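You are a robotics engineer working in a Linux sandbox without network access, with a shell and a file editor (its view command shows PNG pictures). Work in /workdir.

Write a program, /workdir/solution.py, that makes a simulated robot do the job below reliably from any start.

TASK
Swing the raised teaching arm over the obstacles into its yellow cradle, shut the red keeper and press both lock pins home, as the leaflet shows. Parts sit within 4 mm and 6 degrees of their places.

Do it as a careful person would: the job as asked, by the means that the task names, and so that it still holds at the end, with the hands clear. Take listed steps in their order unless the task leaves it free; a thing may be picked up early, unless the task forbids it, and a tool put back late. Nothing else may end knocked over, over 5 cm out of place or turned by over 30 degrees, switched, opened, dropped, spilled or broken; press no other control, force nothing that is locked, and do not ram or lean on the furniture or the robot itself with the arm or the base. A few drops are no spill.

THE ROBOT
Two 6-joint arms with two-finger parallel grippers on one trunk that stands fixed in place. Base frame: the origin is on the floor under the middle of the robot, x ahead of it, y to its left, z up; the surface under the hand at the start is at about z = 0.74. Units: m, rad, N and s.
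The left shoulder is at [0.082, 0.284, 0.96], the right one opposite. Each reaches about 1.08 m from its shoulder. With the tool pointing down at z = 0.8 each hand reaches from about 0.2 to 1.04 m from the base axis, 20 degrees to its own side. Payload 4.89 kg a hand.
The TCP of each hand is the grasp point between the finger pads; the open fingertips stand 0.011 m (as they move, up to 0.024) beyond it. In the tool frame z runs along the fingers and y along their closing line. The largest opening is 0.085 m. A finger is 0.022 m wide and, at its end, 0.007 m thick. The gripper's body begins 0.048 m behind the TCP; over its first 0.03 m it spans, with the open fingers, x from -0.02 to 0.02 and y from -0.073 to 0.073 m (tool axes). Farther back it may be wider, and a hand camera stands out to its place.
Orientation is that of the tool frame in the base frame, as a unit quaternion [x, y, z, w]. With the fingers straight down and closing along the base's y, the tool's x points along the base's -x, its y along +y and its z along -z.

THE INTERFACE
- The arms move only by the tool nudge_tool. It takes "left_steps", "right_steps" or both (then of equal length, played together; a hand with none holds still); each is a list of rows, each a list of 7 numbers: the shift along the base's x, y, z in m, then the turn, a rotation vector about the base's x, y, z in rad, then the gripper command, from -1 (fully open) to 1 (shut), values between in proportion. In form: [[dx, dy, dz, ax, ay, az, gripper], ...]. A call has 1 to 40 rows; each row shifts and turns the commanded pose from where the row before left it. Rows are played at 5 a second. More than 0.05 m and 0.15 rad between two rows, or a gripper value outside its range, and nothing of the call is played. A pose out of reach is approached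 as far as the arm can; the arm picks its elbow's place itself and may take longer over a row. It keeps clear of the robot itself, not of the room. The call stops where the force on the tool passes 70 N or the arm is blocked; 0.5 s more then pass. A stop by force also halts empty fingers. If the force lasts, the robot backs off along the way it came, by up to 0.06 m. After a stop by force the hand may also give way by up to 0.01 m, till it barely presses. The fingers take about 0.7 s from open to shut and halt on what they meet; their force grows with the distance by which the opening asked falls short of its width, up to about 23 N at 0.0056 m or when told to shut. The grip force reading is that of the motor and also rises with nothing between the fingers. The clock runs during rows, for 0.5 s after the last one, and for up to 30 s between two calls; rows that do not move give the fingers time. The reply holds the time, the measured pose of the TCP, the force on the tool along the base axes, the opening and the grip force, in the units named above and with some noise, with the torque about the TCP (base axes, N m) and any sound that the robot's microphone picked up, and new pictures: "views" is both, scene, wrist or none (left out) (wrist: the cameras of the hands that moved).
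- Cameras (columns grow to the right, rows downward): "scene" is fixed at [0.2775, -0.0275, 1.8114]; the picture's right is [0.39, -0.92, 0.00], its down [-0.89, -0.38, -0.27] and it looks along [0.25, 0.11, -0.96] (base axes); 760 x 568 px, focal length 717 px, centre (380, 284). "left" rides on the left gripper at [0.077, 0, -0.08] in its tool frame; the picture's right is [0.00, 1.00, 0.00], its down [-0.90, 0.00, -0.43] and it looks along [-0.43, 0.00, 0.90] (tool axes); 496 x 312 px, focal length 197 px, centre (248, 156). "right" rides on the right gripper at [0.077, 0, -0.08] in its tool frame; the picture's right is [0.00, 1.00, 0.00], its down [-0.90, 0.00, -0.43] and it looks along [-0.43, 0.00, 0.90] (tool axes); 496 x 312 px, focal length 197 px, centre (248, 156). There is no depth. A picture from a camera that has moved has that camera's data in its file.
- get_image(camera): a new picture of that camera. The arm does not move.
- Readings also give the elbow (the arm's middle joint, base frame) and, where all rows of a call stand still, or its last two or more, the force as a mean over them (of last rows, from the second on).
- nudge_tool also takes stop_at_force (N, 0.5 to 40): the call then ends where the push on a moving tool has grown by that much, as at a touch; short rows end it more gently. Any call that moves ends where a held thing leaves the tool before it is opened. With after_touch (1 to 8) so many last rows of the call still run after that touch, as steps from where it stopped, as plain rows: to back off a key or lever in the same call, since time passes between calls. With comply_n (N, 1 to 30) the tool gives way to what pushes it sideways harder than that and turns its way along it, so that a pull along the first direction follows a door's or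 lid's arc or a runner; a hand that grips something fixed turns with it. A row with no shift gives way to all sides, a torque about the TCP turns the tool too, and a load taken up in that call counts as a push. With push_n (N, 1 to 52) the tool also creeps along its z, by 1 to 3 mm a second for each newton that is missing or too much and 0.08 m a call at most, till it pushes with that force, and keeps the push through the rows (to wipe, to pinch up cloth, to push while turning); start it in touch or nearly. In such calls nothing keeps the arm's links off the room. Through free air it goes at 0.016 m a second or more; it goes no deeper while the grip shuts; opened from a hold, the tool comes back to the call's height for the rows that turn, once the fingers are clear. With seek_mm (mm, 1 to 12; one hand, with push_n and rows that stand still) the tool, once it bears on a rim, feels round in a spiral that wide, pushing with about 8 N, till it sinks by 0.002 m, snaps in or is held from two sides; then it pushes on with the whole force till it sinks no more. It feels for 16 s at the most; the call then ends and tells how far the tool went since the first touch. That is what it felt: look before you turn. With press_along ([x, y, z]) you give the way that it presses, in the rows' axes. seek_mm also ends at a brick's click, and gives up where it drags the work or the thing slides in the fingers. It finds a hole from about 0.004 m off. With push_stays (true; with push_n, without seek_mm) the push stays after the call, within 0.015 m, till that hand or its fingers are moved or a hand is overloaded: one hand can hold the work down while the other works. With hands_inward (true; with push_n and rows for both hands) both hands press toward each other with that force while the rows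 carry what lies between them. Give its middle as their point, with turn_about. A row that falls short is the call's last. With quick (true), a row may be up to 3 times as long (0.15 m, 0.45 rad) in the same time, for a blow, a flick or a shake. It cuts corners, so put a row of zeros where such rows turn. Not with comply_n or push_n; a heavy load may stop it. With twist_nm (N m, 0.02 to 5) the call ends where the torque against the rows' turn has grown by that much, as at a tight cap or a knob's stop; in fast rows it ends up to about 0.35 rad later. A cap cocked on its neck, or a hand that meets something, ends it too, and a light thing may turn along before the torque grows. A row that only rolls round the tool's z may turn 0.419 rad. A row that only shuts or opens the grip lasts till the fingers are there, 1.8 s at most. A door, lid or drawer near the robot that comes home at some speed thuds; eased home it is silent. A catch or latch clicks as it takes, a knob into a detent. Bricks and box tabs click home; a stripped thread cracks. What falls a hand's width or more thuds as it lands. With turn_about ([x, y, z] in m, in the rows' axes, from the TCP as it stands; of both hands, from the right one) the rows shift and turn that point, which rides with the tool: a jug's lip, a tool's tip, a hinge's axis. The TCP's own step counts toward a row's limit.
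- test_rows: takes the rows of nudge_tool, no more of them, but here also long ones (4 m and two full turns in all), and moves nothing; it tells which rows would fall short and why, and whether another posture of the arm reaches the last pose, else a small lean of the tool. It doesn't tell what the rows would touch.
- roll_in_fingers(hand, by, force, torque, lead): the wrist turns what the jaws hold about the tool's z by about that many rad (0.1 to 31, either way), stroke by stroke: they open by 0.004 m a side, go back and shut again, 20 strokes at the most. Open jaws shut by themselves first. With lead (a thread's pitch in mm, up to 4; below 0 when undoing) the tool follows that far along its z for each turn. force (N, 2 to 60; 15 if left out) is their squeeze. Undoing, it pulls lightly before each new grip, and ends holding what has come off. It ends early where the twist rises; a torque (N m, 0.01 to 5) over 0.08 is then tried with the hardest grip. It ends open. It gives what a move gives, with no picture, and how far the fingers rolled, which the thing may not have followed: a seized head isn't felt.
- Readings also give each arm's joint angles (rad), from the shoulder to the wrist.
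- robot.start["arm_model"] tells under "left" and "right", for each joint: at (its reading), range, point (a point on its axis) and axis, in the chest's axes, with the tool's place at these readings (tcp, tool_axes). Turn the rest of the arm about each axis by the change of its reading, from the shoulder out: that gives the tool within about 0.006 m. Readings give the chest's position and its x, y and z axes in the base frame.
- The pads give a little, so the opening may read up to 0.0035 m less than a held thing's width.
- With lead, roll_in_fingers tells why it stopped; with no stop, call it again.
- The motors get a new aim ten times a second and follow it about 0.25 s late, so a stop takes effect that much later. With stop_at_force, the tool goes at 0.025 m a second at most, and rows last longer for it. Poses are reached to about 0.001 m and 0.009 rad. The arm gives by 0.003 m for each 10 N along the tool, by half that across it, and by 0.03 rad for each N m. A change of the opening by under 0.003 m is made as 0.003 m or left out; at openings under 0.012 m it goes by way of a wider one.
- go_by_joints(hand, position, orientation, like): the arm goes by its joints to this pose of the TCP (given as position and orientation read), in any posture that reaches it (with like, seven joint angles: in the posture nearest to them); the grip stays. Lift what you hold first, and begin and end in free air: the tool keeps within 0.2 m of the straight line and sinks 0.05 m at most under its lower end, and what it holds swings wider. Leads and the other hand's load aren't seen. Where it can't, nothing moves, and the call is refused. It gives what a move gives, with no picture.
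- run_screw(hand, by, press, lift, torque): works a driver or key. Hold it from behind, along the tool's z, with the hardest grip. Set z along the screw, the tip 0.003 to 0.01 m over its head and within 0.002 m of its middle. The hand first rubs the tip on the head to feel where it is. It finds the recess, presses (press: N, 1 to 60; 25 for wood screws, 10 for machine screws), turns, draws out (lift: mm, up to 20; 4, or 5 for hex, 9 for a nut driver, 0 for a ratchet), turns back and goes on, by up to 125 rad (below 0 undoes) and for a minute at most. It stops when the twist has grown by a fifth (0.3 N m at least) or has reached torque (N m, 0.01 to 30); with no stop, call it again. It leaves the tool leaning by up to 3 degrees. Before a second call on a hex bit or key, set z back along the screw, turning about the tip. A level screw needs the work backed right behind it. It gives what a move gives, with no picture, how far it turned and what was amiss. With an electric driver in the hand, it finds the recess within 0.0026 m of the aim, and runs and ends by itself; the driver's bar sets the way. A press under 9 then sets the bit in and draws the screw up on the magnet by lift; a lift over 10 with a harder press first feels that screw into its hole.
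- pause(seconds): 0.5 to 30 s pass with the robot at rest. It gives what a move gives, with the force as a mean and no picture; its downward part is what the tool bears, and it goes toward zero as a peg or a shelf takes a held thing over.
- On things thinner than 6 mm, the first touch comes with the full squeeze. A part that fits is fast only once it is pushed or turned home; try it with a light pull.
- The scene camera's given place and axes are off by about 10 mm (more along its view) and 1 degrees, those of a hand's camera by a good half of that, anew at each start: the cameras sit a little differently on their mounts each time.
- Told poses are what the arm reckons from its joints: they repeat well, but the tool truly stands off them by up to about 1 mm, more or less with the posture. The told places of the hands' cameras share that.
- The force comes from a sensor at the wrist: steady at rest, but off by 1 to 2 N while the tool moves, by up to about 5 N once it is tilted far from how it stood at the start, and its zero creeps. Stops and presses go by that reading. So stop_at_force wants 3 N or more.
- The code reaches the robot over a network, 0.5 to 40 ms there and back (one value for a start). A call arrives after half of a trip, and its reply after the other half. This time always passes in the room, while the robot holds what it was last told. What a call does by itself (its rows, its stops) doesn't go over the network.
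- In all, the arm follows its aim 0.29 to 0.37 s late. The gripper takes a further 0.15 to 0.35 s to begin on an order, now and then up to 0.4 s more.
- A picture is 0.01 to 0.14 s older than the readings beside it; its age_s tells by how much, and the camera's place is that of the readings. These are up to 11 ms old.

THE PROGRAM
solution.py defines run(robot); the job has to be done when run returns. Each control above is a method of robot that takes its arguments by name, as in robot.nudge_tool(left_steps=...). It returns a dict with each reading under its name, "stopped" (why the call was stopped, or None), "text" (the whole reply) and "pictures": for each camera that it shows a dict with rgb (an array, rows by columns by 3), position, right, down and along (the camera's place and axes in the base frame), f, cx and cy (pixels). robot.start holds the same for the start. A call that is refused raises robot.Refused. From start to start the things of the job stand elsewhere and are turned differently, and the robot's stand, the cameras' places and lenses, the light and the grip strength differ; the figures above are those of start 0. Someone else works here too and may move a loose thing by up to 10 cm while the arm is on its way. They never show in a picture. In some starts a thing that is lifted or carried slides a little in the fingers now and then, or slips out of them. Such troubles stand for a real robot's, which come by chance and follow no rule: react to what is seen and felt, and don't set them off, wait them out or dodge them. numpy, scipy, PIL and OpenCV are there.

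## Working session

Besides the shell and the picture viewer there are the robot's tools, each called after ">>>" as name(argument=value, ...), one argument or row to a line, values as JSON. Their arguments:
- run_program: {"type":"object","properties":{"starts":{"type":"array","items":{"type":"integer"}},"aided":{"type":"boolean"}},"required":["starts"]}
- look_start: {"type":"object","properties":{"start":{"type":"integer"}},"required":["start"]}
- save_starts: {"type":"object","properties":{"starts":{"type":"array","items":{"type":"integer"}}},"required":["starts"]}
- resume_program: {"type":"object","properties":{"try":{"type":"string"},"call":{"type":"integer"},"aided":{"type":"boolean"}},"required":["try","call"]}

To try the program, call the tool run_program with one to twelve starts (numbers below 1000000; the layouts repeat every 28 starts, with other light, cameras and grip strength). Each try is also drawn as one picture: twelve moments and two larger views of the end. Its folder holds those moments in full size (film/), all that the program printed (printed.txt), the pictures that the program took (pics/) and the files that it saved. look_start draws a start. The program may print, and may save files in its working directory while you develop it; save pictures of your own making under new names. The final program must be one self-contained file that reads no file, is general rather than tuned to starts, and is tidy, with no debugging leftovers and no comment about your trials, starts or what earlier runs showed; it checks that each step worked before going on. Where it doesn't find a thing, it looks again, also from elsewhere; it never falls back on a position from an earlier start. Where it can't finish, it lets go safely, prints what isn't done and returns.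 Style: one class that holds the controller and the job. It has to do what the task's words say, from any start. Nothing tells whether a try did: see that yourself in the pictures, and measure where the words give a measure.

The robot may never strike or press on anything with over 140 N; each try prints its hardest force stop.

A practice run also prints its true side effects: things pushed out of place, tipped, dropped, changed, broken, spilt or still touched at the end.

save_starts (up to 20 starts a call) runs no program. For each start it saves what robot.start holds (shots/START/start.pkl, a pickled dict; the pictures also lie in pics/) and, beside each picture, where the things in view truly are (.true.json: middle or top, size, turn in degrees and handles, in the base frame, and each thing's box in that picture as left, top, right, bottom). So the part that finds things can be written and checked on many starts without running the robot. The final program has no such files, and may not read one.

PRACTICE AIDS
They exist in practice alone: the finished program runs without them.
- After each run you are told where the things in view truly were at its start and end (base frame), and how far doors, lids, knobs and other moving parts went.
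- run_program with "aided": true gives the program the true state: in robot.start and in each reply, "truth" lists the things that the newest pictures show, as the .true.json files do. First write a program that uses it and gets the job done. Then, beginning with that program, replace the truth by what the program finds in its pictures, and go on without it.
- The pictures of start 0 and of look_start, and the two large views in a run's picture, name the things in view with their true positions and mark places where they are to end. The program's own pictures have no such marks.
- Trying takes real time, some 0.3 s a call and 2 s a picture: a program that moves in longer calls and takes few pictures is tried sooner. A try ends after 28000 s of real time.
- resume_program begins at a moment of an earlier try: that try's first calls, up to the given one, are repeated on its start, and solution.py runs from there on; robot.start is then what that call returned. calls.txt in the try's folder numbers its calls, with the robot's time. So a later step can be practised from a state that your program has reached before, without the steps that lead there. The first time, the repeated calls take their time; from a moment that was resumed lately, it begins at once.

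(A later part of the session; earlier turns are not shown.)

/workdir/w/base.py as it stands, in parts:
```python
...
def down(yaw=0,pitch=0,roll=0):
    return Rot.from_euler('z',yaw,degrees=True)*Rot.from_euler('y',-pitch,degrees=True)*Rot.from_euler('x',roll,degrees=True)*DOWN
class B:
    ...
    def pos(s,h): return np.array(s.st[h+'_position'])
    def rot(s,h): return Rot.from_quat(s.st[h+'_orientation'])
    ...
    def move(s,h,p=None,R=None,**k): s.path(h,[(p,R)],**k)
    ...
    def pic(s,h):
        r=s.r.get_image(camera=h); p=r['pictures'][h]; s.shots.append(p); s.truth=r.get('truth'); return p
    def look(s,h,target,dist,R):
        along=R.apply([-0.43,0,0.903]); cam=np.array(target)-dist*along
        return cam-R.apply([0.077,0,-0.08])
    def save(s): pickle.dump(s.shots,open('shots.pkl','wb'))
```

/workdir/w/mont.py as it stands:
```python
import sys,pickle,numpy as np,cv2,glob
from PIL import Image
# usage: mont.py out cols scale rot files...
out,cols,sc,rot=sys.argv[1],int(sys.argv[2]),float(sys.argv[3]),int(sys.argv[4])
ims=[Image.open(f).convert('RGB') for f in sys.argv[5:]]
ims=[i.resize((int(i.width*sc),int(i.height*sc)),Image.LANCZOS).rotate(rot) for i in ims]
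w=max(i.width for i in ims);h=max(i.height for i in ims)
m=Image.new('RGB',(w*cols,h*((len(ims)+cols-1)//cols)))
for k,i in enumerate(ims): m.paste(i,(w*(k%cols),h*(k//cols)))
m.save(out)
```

View /workdir/w/a.png

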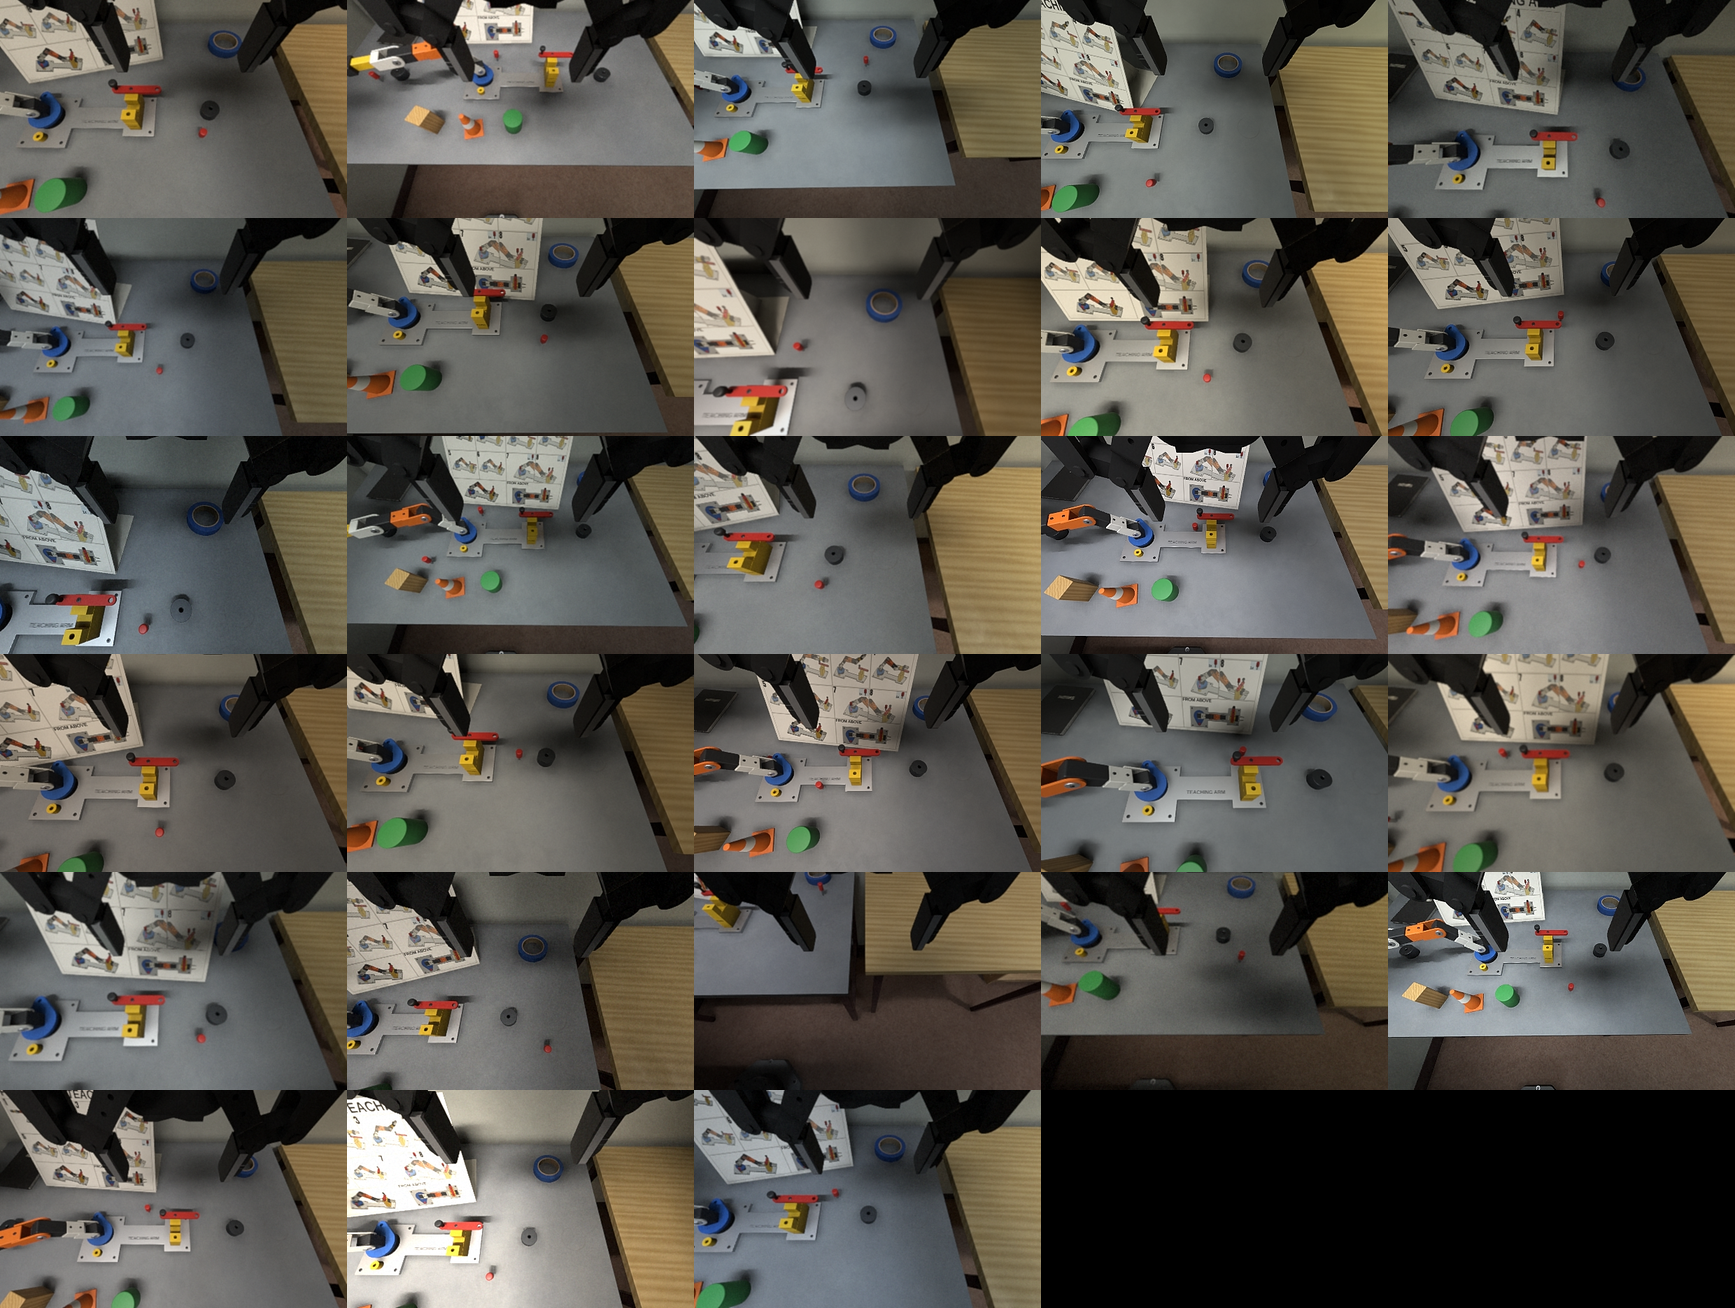

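```bash
cd /workdir; cat > w/sum3.py <<'E'
import json,pickle,numpy as np
from scipy.spatial.transform import Rotation as Rot
np.set_printoptions(precision=3,suppress=True,linewidth=200)
for s in range(28):
    st=pickle.load(open(f'shots/{s}/start.pkl','rb'))
    o=[]
    for h in('left','right'):
        R=Rot.from_quat(st[h+'_orientation']);p=st['pictures'][h]
        o+=[R.inv().apply(np.array(p['position'])-st[h+'_position']),R.inv().apply(p['along']),p['f'],round(np.degrees((R*Rot.from_quat([0,1,0,0]).inv()).magnitude()))]
    print(s,*o[:4],o[4],o[7],np.array(st['left_position']).round(2),np.array(st['right_position']).round(2))
E
python3 w/sum3.py
cat w/base.py > solution.py; cat >> solution.py <<'E'
def run(robot):
    b=B(robot); h='right'
    P=np.array([0.67,0.06,0])
    b.move('left',[0.45,0.6,1.15])
    def view(t,d,yaw,pitch,roll=0):
        R=down(yaw,pitch,roll); q=b.look(h,P+t,d,R)
        b.move(h,q,R); robot.pause(seconds=0.5); b.pic(h); b.shots[-1]['tcp']=(b.pos(h),b.rot(h).as_quat())
    view([0,-0.12,0.77],0.26,0,-25)
    view([0,-0.228,0.82],0.16,0,-25)
    view([0,-0.228,0.82],0.16,60,-10)
    view([0,-0.228,0.80],0.20,90,30)
    view([0,-0.228,0.80],0.20,40,30)
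    view([0,-0.228,0.80],0.19,0,35)
    view([0,-0.228,0.82],0.18,-60,-10)
    view([-0.02,-0.02,0.77],0.19,0,0)
    view([-0.0,-0.0,0.77],0.19,45,0)
    view([0,0,0.77],0.19,90,5)
    view([0.035,-0.173,0.77],0.25,0,0)
    b.move(h,P+[-0.1,-0.1,1.0])
    view([-0.02,0.05,0.87],0.2,20,45)
    view([-0.058,0.16,0.905],0.18,20,55)
    view([-0.08,0.22,0.905],0.16,20,55)
    view([-0.08,0.22,0.905],0.17,20,-20)
    view([-0.04,0.1,0.905],0.17,20,-20)
    b.save()
E
```

```text
0 [ 0.076 -0.001 -0.08 ] [-0.428  0.001  0.904] 196.7 0 [ 0.077  0.002 -0.079] 0 [0.61 0.37 1.06] [ 0.61 -0.22  1.02]
1 [ 0.077  0.001 -0.08 ] [-0.43  -0.001  0.903] 196.7 0 [ 0.078 -0.001 -0.079] 0 [0.53 0.33 1.09] [ 0.55 -0.12  1.06]
2 [ 0.077  0.001 -0.08 ] [-0.43  -0.001  0.903] 196.7 0 [ 0.078 -0.001 -0.079] 0 [0.6  0.29 1.04] [ 0.6  -0.27  1.07]
3 [ 0.077 -0.    -0.08 ] [-0.431  0.001  0.903] 196.7 0 [ 0.077  0.001 -0.079] 0 [0.59 0.29 1.12] [ 0.63 -0.38  1.1 ]
4 [ 0.078 -0.    -0.08 ] [-0.429  0.002  0.903] 196.7 0 [ 0.076 -0.    -0.079] 0 [0.53 0.29 1.06] [ 0.6  -0.2   1.06]
5 [ 0.078 -0.001 -0.081] [-0.431 -0.001  0.902] 196.7 0 [ 0.075 -0.    -0.079] 0 [0.65 0.3  1.02] [ 0.57 -0.31  1.11]
6 [ 0.077 -0.    -0.081] [-0.429  0.001  0.903] 196.7 0 [ 0.076 -0.001 -0.079] 0 [0.58 0.19 1.05] [ 0.55 -0.33  1.04]
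7 [ 0.077 -0.001 -0.08 ] [-0.432 -0.001  0.902] 196.7 0 [ 0.076  0.001 -0.079] 0 [0.51 0.23 1.09] [ 0.68 -0.38  1.04]
8 [ 0.077 -0.001 -0.08 ] [-0.431  0.001  0.903] 196.7 0 [ 0.076  0.001 -0.079] 0 [0.67 0.3  1.01] [ 0.64 -0.33  1.03]
9 [ 0.076 -0.    -0.08 ] [-0.429  0.001  0.903] 196.7 0 [ 0.078  0.002 -0.079] 0 [0.65 0.29 1.07] [ 0.59 -0.24  1.04]
10 [ 0.078 -0.001 -0.08 ] [-0.431  0.001  0.902] 196.7 0 [ 0.075  0.    -0.079] 0 [0.54 0.15 1.07] [ 0.66 -0.34  1.03]
11 [ 0.078 -0.    -0.08 ] [-0.431 -0.     0.902] 196.7 0 [ 0.076 -0.001 -0.079] 0 [0.64 0.27 1.05] [ 0.54 -0.13  1.11]
12 [ 0.077  0.001 -0.08 ] [-0.429  0.001  0.903] 196.7 0 [ 0.078  0.    -0.079] 0 [0.53 0.18 1.12] [ 0.64 -0.39  1.02]
13 [ 0.078 -0.    -0.08 ] [-0.432 -0.001  0.902] 196.7 0 [ 0.076 -0.001 -0.079] 0 [0.56 0.32 1.11] [ 0.53 -0.18  1.07]
14 [ 0.076  0.001 -0.081] [-0.431 -0.001  0.902] 196.7 0 [ 0.078  0.    -0.079] 0 [0.54 0.16 1.02] [ 0.51 -0.23  1.08]
15 [ 0.077  0.001 -0.08 ] [-0.43   0.001  0.903] 196.7 0 [ 0.078 -0.001 -0.079] 0 [0.62 0.16 1.08] [ 0.65 -0.33  1.02]
16 [ 0.077  0.001 -0.08 ] [-0.431 -0.001  0.902] 196.7 0 [ 0.079 -0.001 -0.079] 0 [0.58 0.28 1.07] [ 0.68 -0.19  1.02]
17 [ 0.078  0.    -0.08 ] [-0.43   0.     0.903] 196.7 0 [ 0.076 -0.001 -0.079] 0 [0.62 0.2  1.03] [ 0.5  -0.25  1.08]
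18 [ 0.078 -0.    -0.08 ] [-0.43   0.     0.902] 196.7 0 [ 0.075 -0.001 -0.079] 0 [0.55 0.11 1.11] [ 0.5  -0.24  1.01]
19 [ 0.076 -0.    -0.08 ] [-0.431 -0.     0.902] 196.7 0 [ 0.077  0.001 -0.079] 0 [0.57 0.2  1.11] [ 0.63 -0.27  1.03]
20 [ 0.076  0.    -0.08 ] [-0.429 -0.001  0.903] 196.7 0 [ 0.078  0.001 -0.079] 0 [0.57 0.39 1.03] [ 0.55 -0.1   1.02]
21 [ 0.078 -0.    -0.08 ] [-0.429 -0.002  0.903] 196.7 0 [ 0.076 -0.001 -0.079] 0 [0.54 0.17 1.07] [ 0.59 -0.4   1.09]
22 [ 0.077 -0.001 -0.08 ] [-0.431 -0.001  0.902] 196.7 0 [ 0.075  0.    -0.079] 0 [0.61 0.23 1.1 ] [ 0.39 -0.65  1.02]
23 [ 0.077  0.    -0.08 ] [-0.43   0.     0.903] 196.7 0 [ 0.078 -0.    -0.079] 0 [0.6  0.09 1.03] [ 0.49 -0.38  1.01]
24 [ 0.077  0.    -0.08 ] [-0.429  0.001  0.903] 196.7 0 [ 0.076 -0.001 -0.079] 0 [0.58 0.4  1.09] [ 0.54 -0.16  1.1 ]
25 [ 0.078  0.    -0.08 ] [-0.431  0.     0.902] 196.7 0 [ 0.075 -0.001 -0.076] 0 [0.56 0.29 1.08] [ 0.56 -0.26  1.1 ]
26 [ 0.078  0.    -0.08 ] [-0.428 -0.     0.904] 196.7 0 [ 0.077 -0.001 -0.079] 0 [0.53 0.17 1.12] [ 0.64 -0.38  1.11]
27 [ 0.077 -0.001 -0.08 ] [-0.429 -0.     0.903] 196.7 0 [ 0.076  0.    -0.079] 0 [0.57 0.24 1.12] [ 0.64 -0.31  1.04]
```

>>> run_program(
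  starts=[13],
  aided=true,
)

```text
start 13: the program ran to its end; ended at 51 s after 50 calls; force stops 0; side effects: none; picture: runs/004_start13/film.png
truly, at the start (base frame, m): lock pin middle [0.689, 0.471, 0.763], turned -54.0 degrees; lock pin middle [0.705, -0.113, 0.763], turned 145.0 degrees; teaching arm hand middle [0.589, 0.282, 0.909], turned to -42.0 degrees (shut 0.0, open -42.0); teaching arm forearm middle [0.626, 0.18, 0.906], turned to 28.0 degrees (shut 0.0, open 28.0); keeper bar middle [0.706, -0.17, 0.832], turned to 90.0 degrees (shut 0.0, open 90.0); green cylinder middle [0.5, -0.05, 0.775], turned -90.0 degrees; teaching arm upper link middle [0.657, 0.095, 0.869], turned to 16.0 degrees (shut 0.0, open 16.0); wooden pillar middle [0.5, 0.19, 0.782], turned -110.0 degrees; pin holder middle [0.69, 0.36, 0.753], turned -90.0 degrees; marker cone middle [0.49, 0.07, 0.792], turned -78.0 degrees; teaching arm turntable middle [0.674, 0.061, 0.786], turned to -160.0 degrees (shut 0.0, open -160.0); pin holder middle [0.69, -0.36, 0.753], turned -90.0 degrees
truly, at the end (base frame, m): lock pin middle [0.689, 0.471, 0.763], turned -54.0 degrees; lock pin middle [0.705, -0.113, 0.763], turned 145.0 degrees; teaching arm forearm middle [0.618, 0.202, 0.861], turned to 27.9 degrees (shut 0.0, open 28.0); teaching arm hand middle [0.583, 0.3, 0.831], turned to -42.2 degrees (shut 0.0, open -42.0); teaching arm upper link middle [0.652, 0.11, 0.855], turned to -2.0 degrees (shut 0.0, open 16.0); wooden pillar middle [0.5, 0.19, 0.782], turned -110.0 degrees; pin holder middle [0.69, 0.36, 0.753], turned -90.0 degrees; teaching arm turntable middle [0.674, 0.061, 0.786], turned to -160.1 degrees (shut 0.0, open -160.0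); marker cone middle [0.49, 0.07, 0.792], turned -78.0 degrees; green cylinder middle [0.5, -0.05, 0.775], turned -90.0 degrees; notebook middle [0.95, 0.44, 0.746], turned -97.0 degrees
truly, parts that move: teaching arm hand turns from 0 (shut) to -42 (open) degrees: -42 at the start, -42.2 to -42 on the way, -42.2 at the end; teaching arm forearm turns from 0 (shut) to 28 (open) degrees: 28 at the start, 27.9 to 28 on the way, 27.9 at the end; keeper bar turns from 0 (shut) to 90 (open) degrees: 90 at the start, 90 to 90 on the way, 90 at the end; teaching arm upper link turns from 0 (shut) to 16 (open) degrees: 16 at the start, -2 to 16 on the way, -2 at the end; teaching arm turntable turns from 0 (shut) to -160 (open) degrees: -160 at the start, -160.1 to -160 on the way, -160.1 at the end
2.3 left [0.4494 0.5998 1.1497] [ 0.  -0.1 -0.2] F [0.4, 0.2, 0.7] T [-0.03, 0.06, -0.02] gap 0.0852 0.1 None
4.3 right [ 0.7038 -0.0603  0.9246] [ 0.  25.2 -0.3] F [1.9, 0.5, -0.2] T [-0.07, 0.21, -0.01] gap 0.0852 0.1 None
6.6 right [ 0.7049 -0.1678  0.875 ] [-0.2 25.   0.5] F [1.6, 0.7, -0.1] T [-0.1, 0.18, 0.01] gap 0.0852 0.0 None
9.8 right [ 0.6791 -0.1514  0.8828] [60.2 10.1 -0.3] F [0.8, -0.3, -0.6] T [0.01, 0.09, -0.04] gap 0.0852 0.1 None
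12.9 right [ 0.6704 -0.2267  0.8828] [ 90.  -30.2   0.1] F [-0.8, 0.3, 0.2] T [-0.01, -0.08, -0.02] gap 0.0852 0.1 None
16.0 right [ 0.6251 -0.2042  0.8823] [ 39.9 -30.    0.1] F [-2.3, -1.3, 0.0] T [0.18, -0.24, 0.01] gap 0.0852 0.0 None
18.9 right [ 0.6133 -0.1683  0.8724] [ -0.1 -35.    0. ] F [-2.2, -2.4, 1.0] T [0.27, -0.14, 0.23] gap 0.0852 0.1 None
22.5 right [ 0.6778 -0.1803  0.9018] [-60.   10.1  -0.2] F [-0.1, 0.1, 0.5] T [-0.02, -0.03, 0.0] gap 0.0852 0.1 None
25.8 right [0.6451 0.0393 0.8615] [ 0.2 -0.   0.2] F [2.4, -4.0, 2.3] T [0.19, 0.11, -0.07] gap 0.0852 0.0 None
28.8 right [0.6675 0.0569 0.8627] [45.  -0.1  0.2] F [2.4, -2.1, 4.5] T [0.18, 0.04, -0.06] gap 0.0852 0.0 None
31.6 right [0.6694 0.0472 0.8593] [90.  -4.9 -0.1] F [-0.9, -0.1, 0.3] T [0.01, -0.13, -0.01] gap 0.0852 0.0 None
35.7 right [ 0.674  -0.1123  0.9159] [-0.1  0.1 -0.1] F [-0.7, -0.4, 0.6] T [0.03, -0.09, 0.0] gap 0.0852 0.1 None
38.2 right [ 0.57   -0.0397  1.0001] [ 0.   0.  -0.2] F [-0.4, -0.5, -0.1] T [0.04, -0.06, 0.01] gap 0.0852 0.1 None
40.2 right [0.5766 0.0834 0.9348] [ 19.8 -44.7  -0.1] F [-2.1, -2.1, 0.4] T [0.23, -0.13, 0.18] gap 0.0852 0.0 None
42.5 right [0.5484 0.1969 0.9516] [ 20.  -55.2   0.2] F [-3.2, -2.8, 0.5] T [0.23, -0.15, 0.24] gap 0.0852 0.0 None
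44.5 right [0.5444 0.2636 0.9492] [ 19.9 -55.    0.1] F [-2.9, -3.5, 0.3] T [0.29, -0.13, 0.32] gap 0.0852 0.1 None
47.9 right [0.5989 0.2813 0.9663] [20.   1.   0.2] F [0.4, -0.6, 0.1] T [0.08, 0.06, 0.0] gap 0.0852 0.1 None
49.8 right [0.6029 0.2698 0.9663] [20.1  2.6 -0. ] F [0.2, -0.3, 0.5] T [0.03, 0.0, 0.0] gap 0.0852 0.0 None
```

```bash
cd /workdir; ls runs/004_start13/pics/*right.png | tail -n +2 > w/l; python3 w/mont.py w/a.png 3 1.4 180 $(head -12 w/l); python3 w/mont.py w/b.png 2 1.4 180 $(tail -4 w/l)
```

```text
(no output)
```

View /workdir/w/a.png

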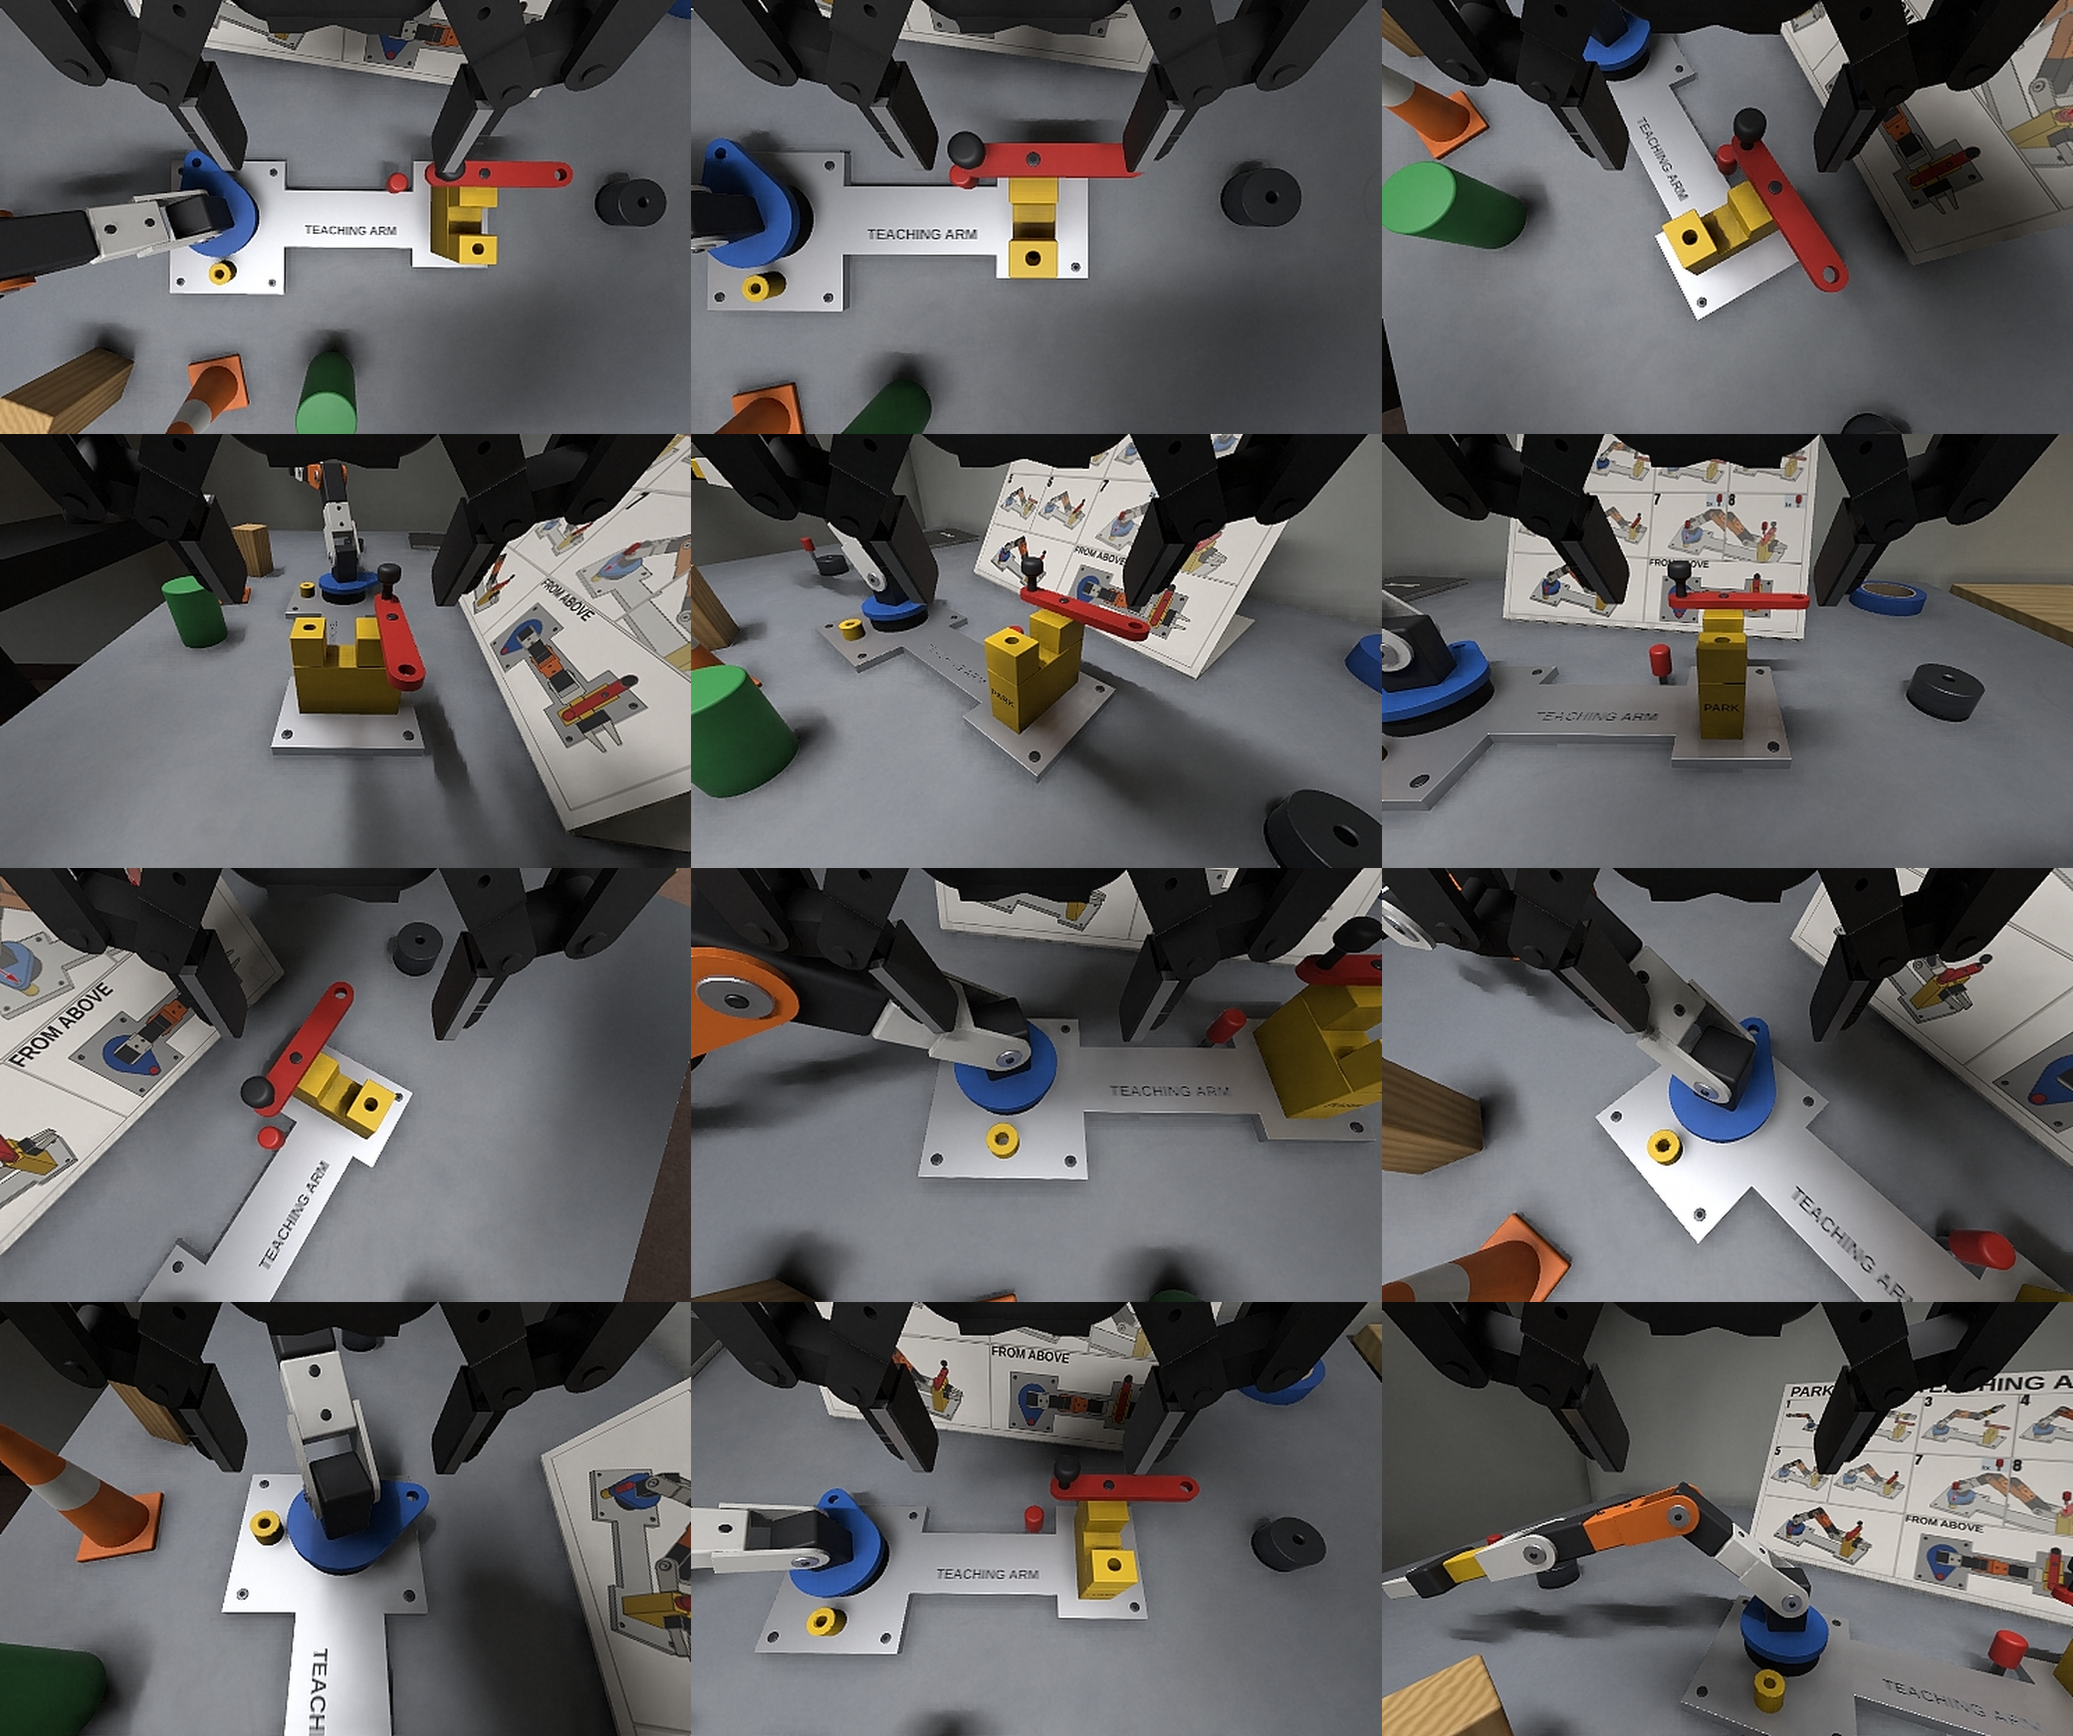

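View /workdir/w/b.png

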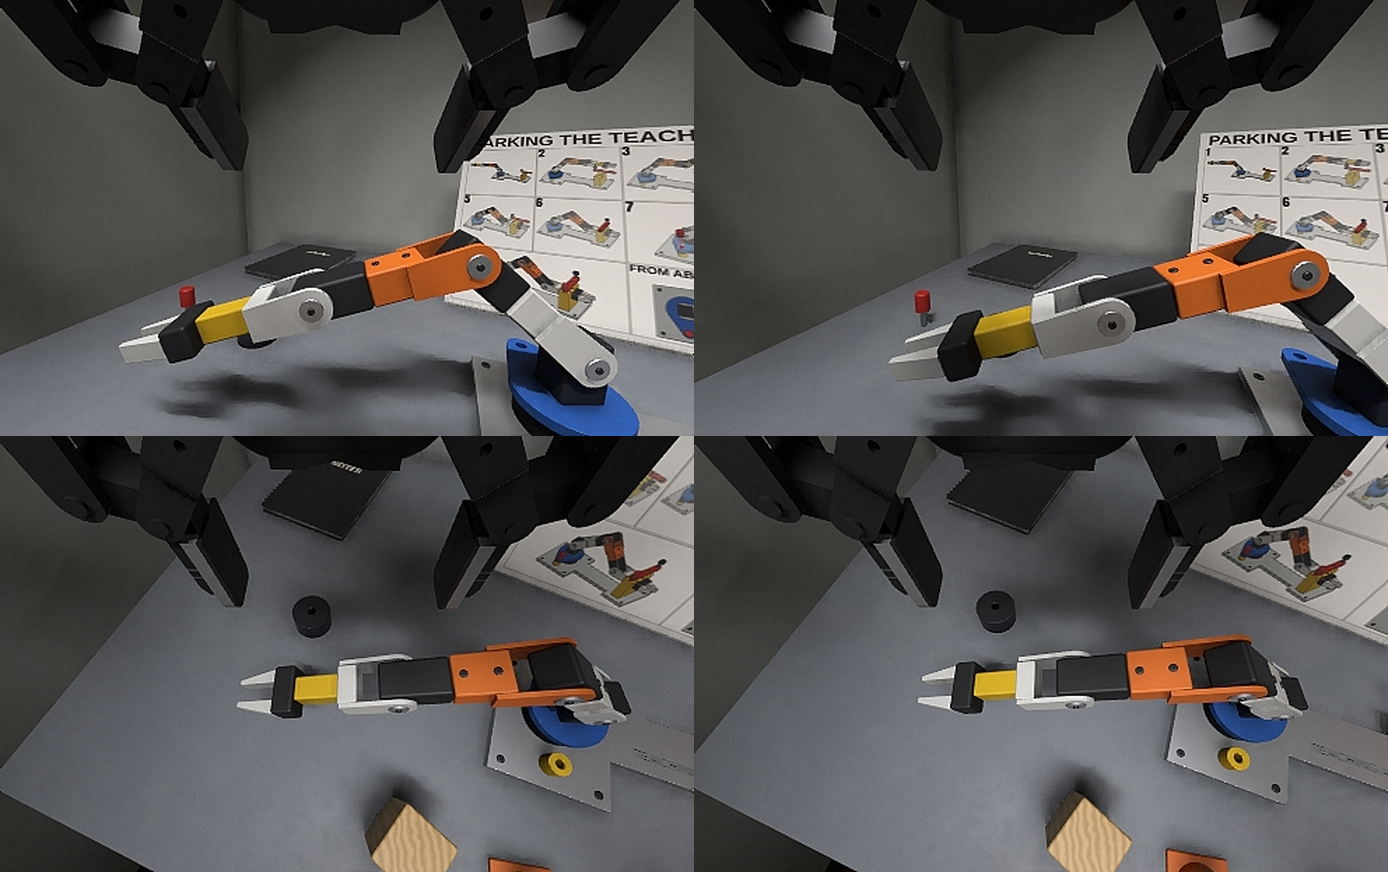

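```bash
cd /workdir; cat > w/ba.py <<'E'
import pickle,numpy as np
from scipy.optimize import least_squares
from scipy.spatial.transform import Rotation as Rot
np.set_printoptions(precision=4,suppress=True,linewidth=200)
S=pickle.load(open('runs/004_start13/shots.pkl','rb'))
for s in S[:11]:
    p,q=s['tcp'];R=Rot.from_quat(q)
    print(R.inv().apply(np.array(s['position'])-p),R.inv().apply(s['along']),R.inv().apply(s['right']))
O={0:dict(sock=(222,273),ch=(480,250),lug=(197,162),kh=(566,174),kp=(486,174),c1=(170,294),c2=(285,295),c3=(287,162),n1=(286,248),n2=(286,191),d1=(414,268),n3=(415,249),d4=(415,163),b1=(182,283),b2=(273,284)),
1:dict(sock=(761,290),ch=(1037,259),kp=(1037,158),knob=(970,148),lug=(721,149),c1=(711,312),c2=(848,312),c3=(848,152),n1=(847,255),n2=(847,187),d1=(1001,279),d2=(1093,279),n3=(1001,256),b1=(723,298),b2=(832,299),b5=(1080,268),p1=(1014,240),p2=(1061,240),p3=(1062,279),p4=(1013,279)),
2:dict(ch=(1697,238),kp=(1782,187),kh=(1838,275),knob=(1757,123),b5=(1709,303),d2=(1705,321),p1=(1703,212),p2=(1724,247),p3=(1689,267),p4=(1670,230)),
3:dict(ch=(310,629),kp=(394,619),kh=(408,671),b5=(288,738),b6=(410,739),d2=(273,752),d3=(426,753),sock=(309,590),knob=(391,571)),
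4:dict(ch=(1016,642),kp=(1070,602),kh=(1141,627),sock=(853,627),b5=(1039,759),b6=(1102,692),d2=(1041,780),d3=(1120,687),knob=(1036,564)),
5:dict(ch=(1730,640),b5=(1781,749),d1=(1679,762),d2=(1799,762)),
6:dict(ch=(372,1109),kp=(297,1062),kh=(342,996),b3=(178,1272)),
7:dict(sock=(1007,1144),b1=(940,1164),b2=(1075,1166),c1=(922,1182),c2=(1093,1185)),
8:dict(sock=(1671,1152),lug=(1761,1032),b1=(1623,1121),b2=(1707,1219),b3=(1817,1106),c1=(1603,1122),c2=(1705,1248),c3=(1836,1106)),
9:dict(sock=(266,1530),lug=(413,1501),b2=(243,1601),b3=(411,1603),b1=(265,1490)),
10:dict(sock=(825,1629),ch=(1119,1571),kp=(1113,1491),kh=(1192,1494),lug=(839,1505),b1=(777,1644),b2=(890,1645),b3=(917,1522),b5=(1140,1613))}
names=sorted({k for o in O.values() for k in o})
def uv(i,p): return np.array([496-(p[0]+.5-694*(i%3))*496/694,312-(p[1]+.5-436*(i//3))*312/436])
def proj(s,X,e):
    M=np.array([s['right'],s['down'],s['along']]); c=M@(X-s['position'])
    c=Rot.from_rotvec(e[3:6]).inv().apply(c-e[:3])
    x=c[:2]/c[2]
    return np.array([248,156])+(s['f']+e[6])*x*(1+e[7]*(x@x))
def res(x,free):
    r=[proj(S[i],x[8+3*names.index(k):][:3],x[:8])-uv(i,p) for i,o in O.items() for k,p in o.items()]
    return np.concatenate(r+[x[6:8]*(1e-3 if free else 1e3)])
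for free in (1,0):
    x0=np.r_[np.zeros(8),np.tile([0.67,-0.05,0.77],len(names))]
    r=least_squares(res,x0,args=(free,),x_scale='jac'); print(r.x[:8],np.sqrt(np.mean(r.fun**2)))
for k,n in enumerate(names): print(n,(r.x[8+3*k:][:3]-[0.67,0.06,0.74])*1000)
E
python3 w/ba.py
```

```text
[ 0.0756 -0.0013 -0.0794] [-0.4317  0.0015  0.902 ] [-0.0009  1.     -0.0021]
[ 0.0757 -0.0012 -0.0798] [-0.4319 -0.0012  0.9019] [0.0005 1.     0.0016]
[ 0.0774 -0.0016 -0.0788] [-0.4302  0.0004  0.9027] [-0.0031  1.     -0.002 ]
[ 0.0783 -0.0013 -0.0797] [-0.4292  0.0001  0.9032] [-0.0005  1.     -0.0003]
[ 0.0772 -0.0018 -0.0795] [-0.4303 -0.0011  0.9026] [0.0008 1.     0.0017]
[ 0.0761 -0.0016 -0.0786] [-0.4301 -0.0008  0.9028] [-0.0001  1.      0.0008]
[ 0.0749  0.0002 -0.0793] [-0.4308  0.0028  0.9024] [ 0.0007  1.     -0.0027]
[ 0.0761 -0.0015 -0.079 ] [-0.4312  0.0014  0.9022] [-0.      1.     -0.0016]
[ 0.0771 -0.0014 -0.0793] [-0.4303 -0.0033  0.9027] [-0.0013  1.      0.0031]
[ 0.0784 -0.0012 -0.0792] [-0.4307 -0.0009  0.9025] [-0.0019  1.      0.0001]
[ 0.076  -0.001  -0.0789] [-0.43    0.0008  0.9028] [0.0023 1.     0.0003]
[-0.0038  0.0025 -0.0113  0.0023  0.0032 -0.0121  0.8074  0.0101] 0.49814423703625943
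[-0.0032  0.0023 -0.0091  0.0015  0.0006 -0.0113 -0.      0.0005] 0.5208096248200035
b1 [-67.3226  46.5754   8.5578]
b2 [-67.1813 -49.7329   9.1202]
b3 [ 48.5848 -50.381   10.7886]
b5 [ -38.9048 -265.7651    9.4273]
b6 [  54.2952 -262.7425    5.652 ]
c1 [-79.4192  57.4587   8.4414]
c2 [-79.5519 -61.6391   6.4547]
c3 [ 61.258  -61.0561   7.4042]
ch [ -21.3276 -229.9303   83.2571]
d1 [ -49.3142 -197.2178    8.1907]
d2 [ -48.4697 -276.4679    7.538 ]
d3 [  63.1979 -276.5914   10.3399]
d4 [  35386.6587  -42816.0703 -170410.5137]
kh [  36.4872 -288.2861   91.573 ]
knob [  36.7892 -197.2183  114.3297]
kp [  37.1039 -229.7403   91.4205]
lug [54.3274 17.6885 35.4553]
n1 [-29.4186 -62.2635   9.0555]
n2 [ 30.2469 -61.3934   8.7931]
n3 [ -29.0437 -197.1129   10.7299]
p1 [ -10.5515 -214.8552   73.8134]
p2 [  -9.9136 -243.5521   86.6126]
p3 [ -32.4045 -244.1239   88.2995]
p4 [ -34.8196 -214.6074   73.065 ]
sock [-55.6004  -1.9862  23.6706]
```

```bash
cd /workdir; cat > w/crop.py <<'E'
import pickle,numpy as np,cv2
S=pickle.load(open('runs/004_start13/shots.pkl','rb'))
e=np.array([-0.0032,0.0023,-0.0091,0.0015,0.0006,-0.0113])
from scipy.spatial.transform import Rotation as Rot
def proj(s,X):
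    M=np.array([s['right'],s['down'],s['along']]); c=(X+[0.0012,-0.0016,0]-s['position'])@M.T
    c=Rot.from_rotvec(e[3:6]).inv().apply(c-e[:3])
    return np.array([247.5,155.5])+s['f']*c[:,:2]/c[:,2:]
def ortho(i,o,a,b,ra,rb,k=6):
    A,Bb=np.meshgrid(np.arange(ra[0],ra[1],1/k),np.arange(rb[1],rb[0],-1/k))
    X=(np.array(o)+A.reshape(-1,1)*np.array(a)+Bb.reshape(-1,1)*np.array(b))/1000+[0.67,0.06,0.74]
    uv=proj(S[i],X).astype(np.float32).reshape(*A.shape,2)
    im=cv2.remap(S[i]['rgb'],uv,None,cv2.INTER_CUBIC)
    im=(255*(im/255)**0.7).astype(np.uint8)
    o=im.copy()
    for t in range(-400,400,10):
        if ra[0]<t<ra[1]: x=int((t-ra[0])*k); cv2.line(o,(x,0),(x,2000),(0,255,255),1); cv2.putText(im,str(t),(x+1,10),0,0.4,(0,255,0));cv2.putText(o,str(t),(x+1,10),0,0.4,(0,255,0))
        if rb[0]<t<rb[1]: y=int((rb[1]-t)*k); cv2.line(o,(0,y),(2000,y),(0,255,255),1); cv2.putText(im,str(t),(0,y-1),0,0.4,(0,255,0));cv2.putText(o,str(t),(0,y-1),0,0.4,(0,255,0))
    return cv2.addWeighted(im,.75,o,.25,0)
def tile(rows):
    R=[]
    for r in rows:
        h=max(i.shape[0] for i in r); R.append(np.hstack([np.pad(i,((0,h-i.shape[0]),(0,4),(0,0))) for i in r]))
    w=max(i.shape[1] for i in R); return np.vstack([np.pad(i,((0,4),(0,w-i.shape[1]),(0,0))) for i in R])
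if __name__=='__main__':
    X,Y,Z=np.eye(3)
    d=np.array([np.cos(np.radians(109.9)),np.sin(np.radians(109.9)),0]); n=np.array([-d[1],d[0],0])
    el=np.array([0,0,70])+110*(d*np.cos(np.radians(40))+Z*np.sin(np.radians(40)))
    a=np.radians(-16.2); f=d*np.cos(a)+Z*np.sin(a); u=-d*np.sin(a)+Z*np.cos(a)
    im=tile([[ortho(3,[0,-241,0],X,Z,(-50,65),(0,125),4),ortho(1,[0,0,83],-Y,X,(180,270),(-45,55),5),ortho(5,[35,0,0],-Y,Z,(150,250),(-5,125),4)],
    [ortho(13,el+14*n,-f,u,(-255,30),(-35,35),5)],[ortho(14,el+12*u,-f,-n,(-255,30),(-35,35),5)],[ortho(9,[0,0,35],X,Y,(-80,80),(-50,50),4),ortho(7,[0,0,24],X,Y,(-75,-35),(-20,20),8),ortho(2,[0,0,92],X,Y,(15,60),(-305,-180),4)]])
    cv2.imwrite('w/a.png',im[...,::-1])
E
python3 w/crop.py
```

```text
(no output)
```

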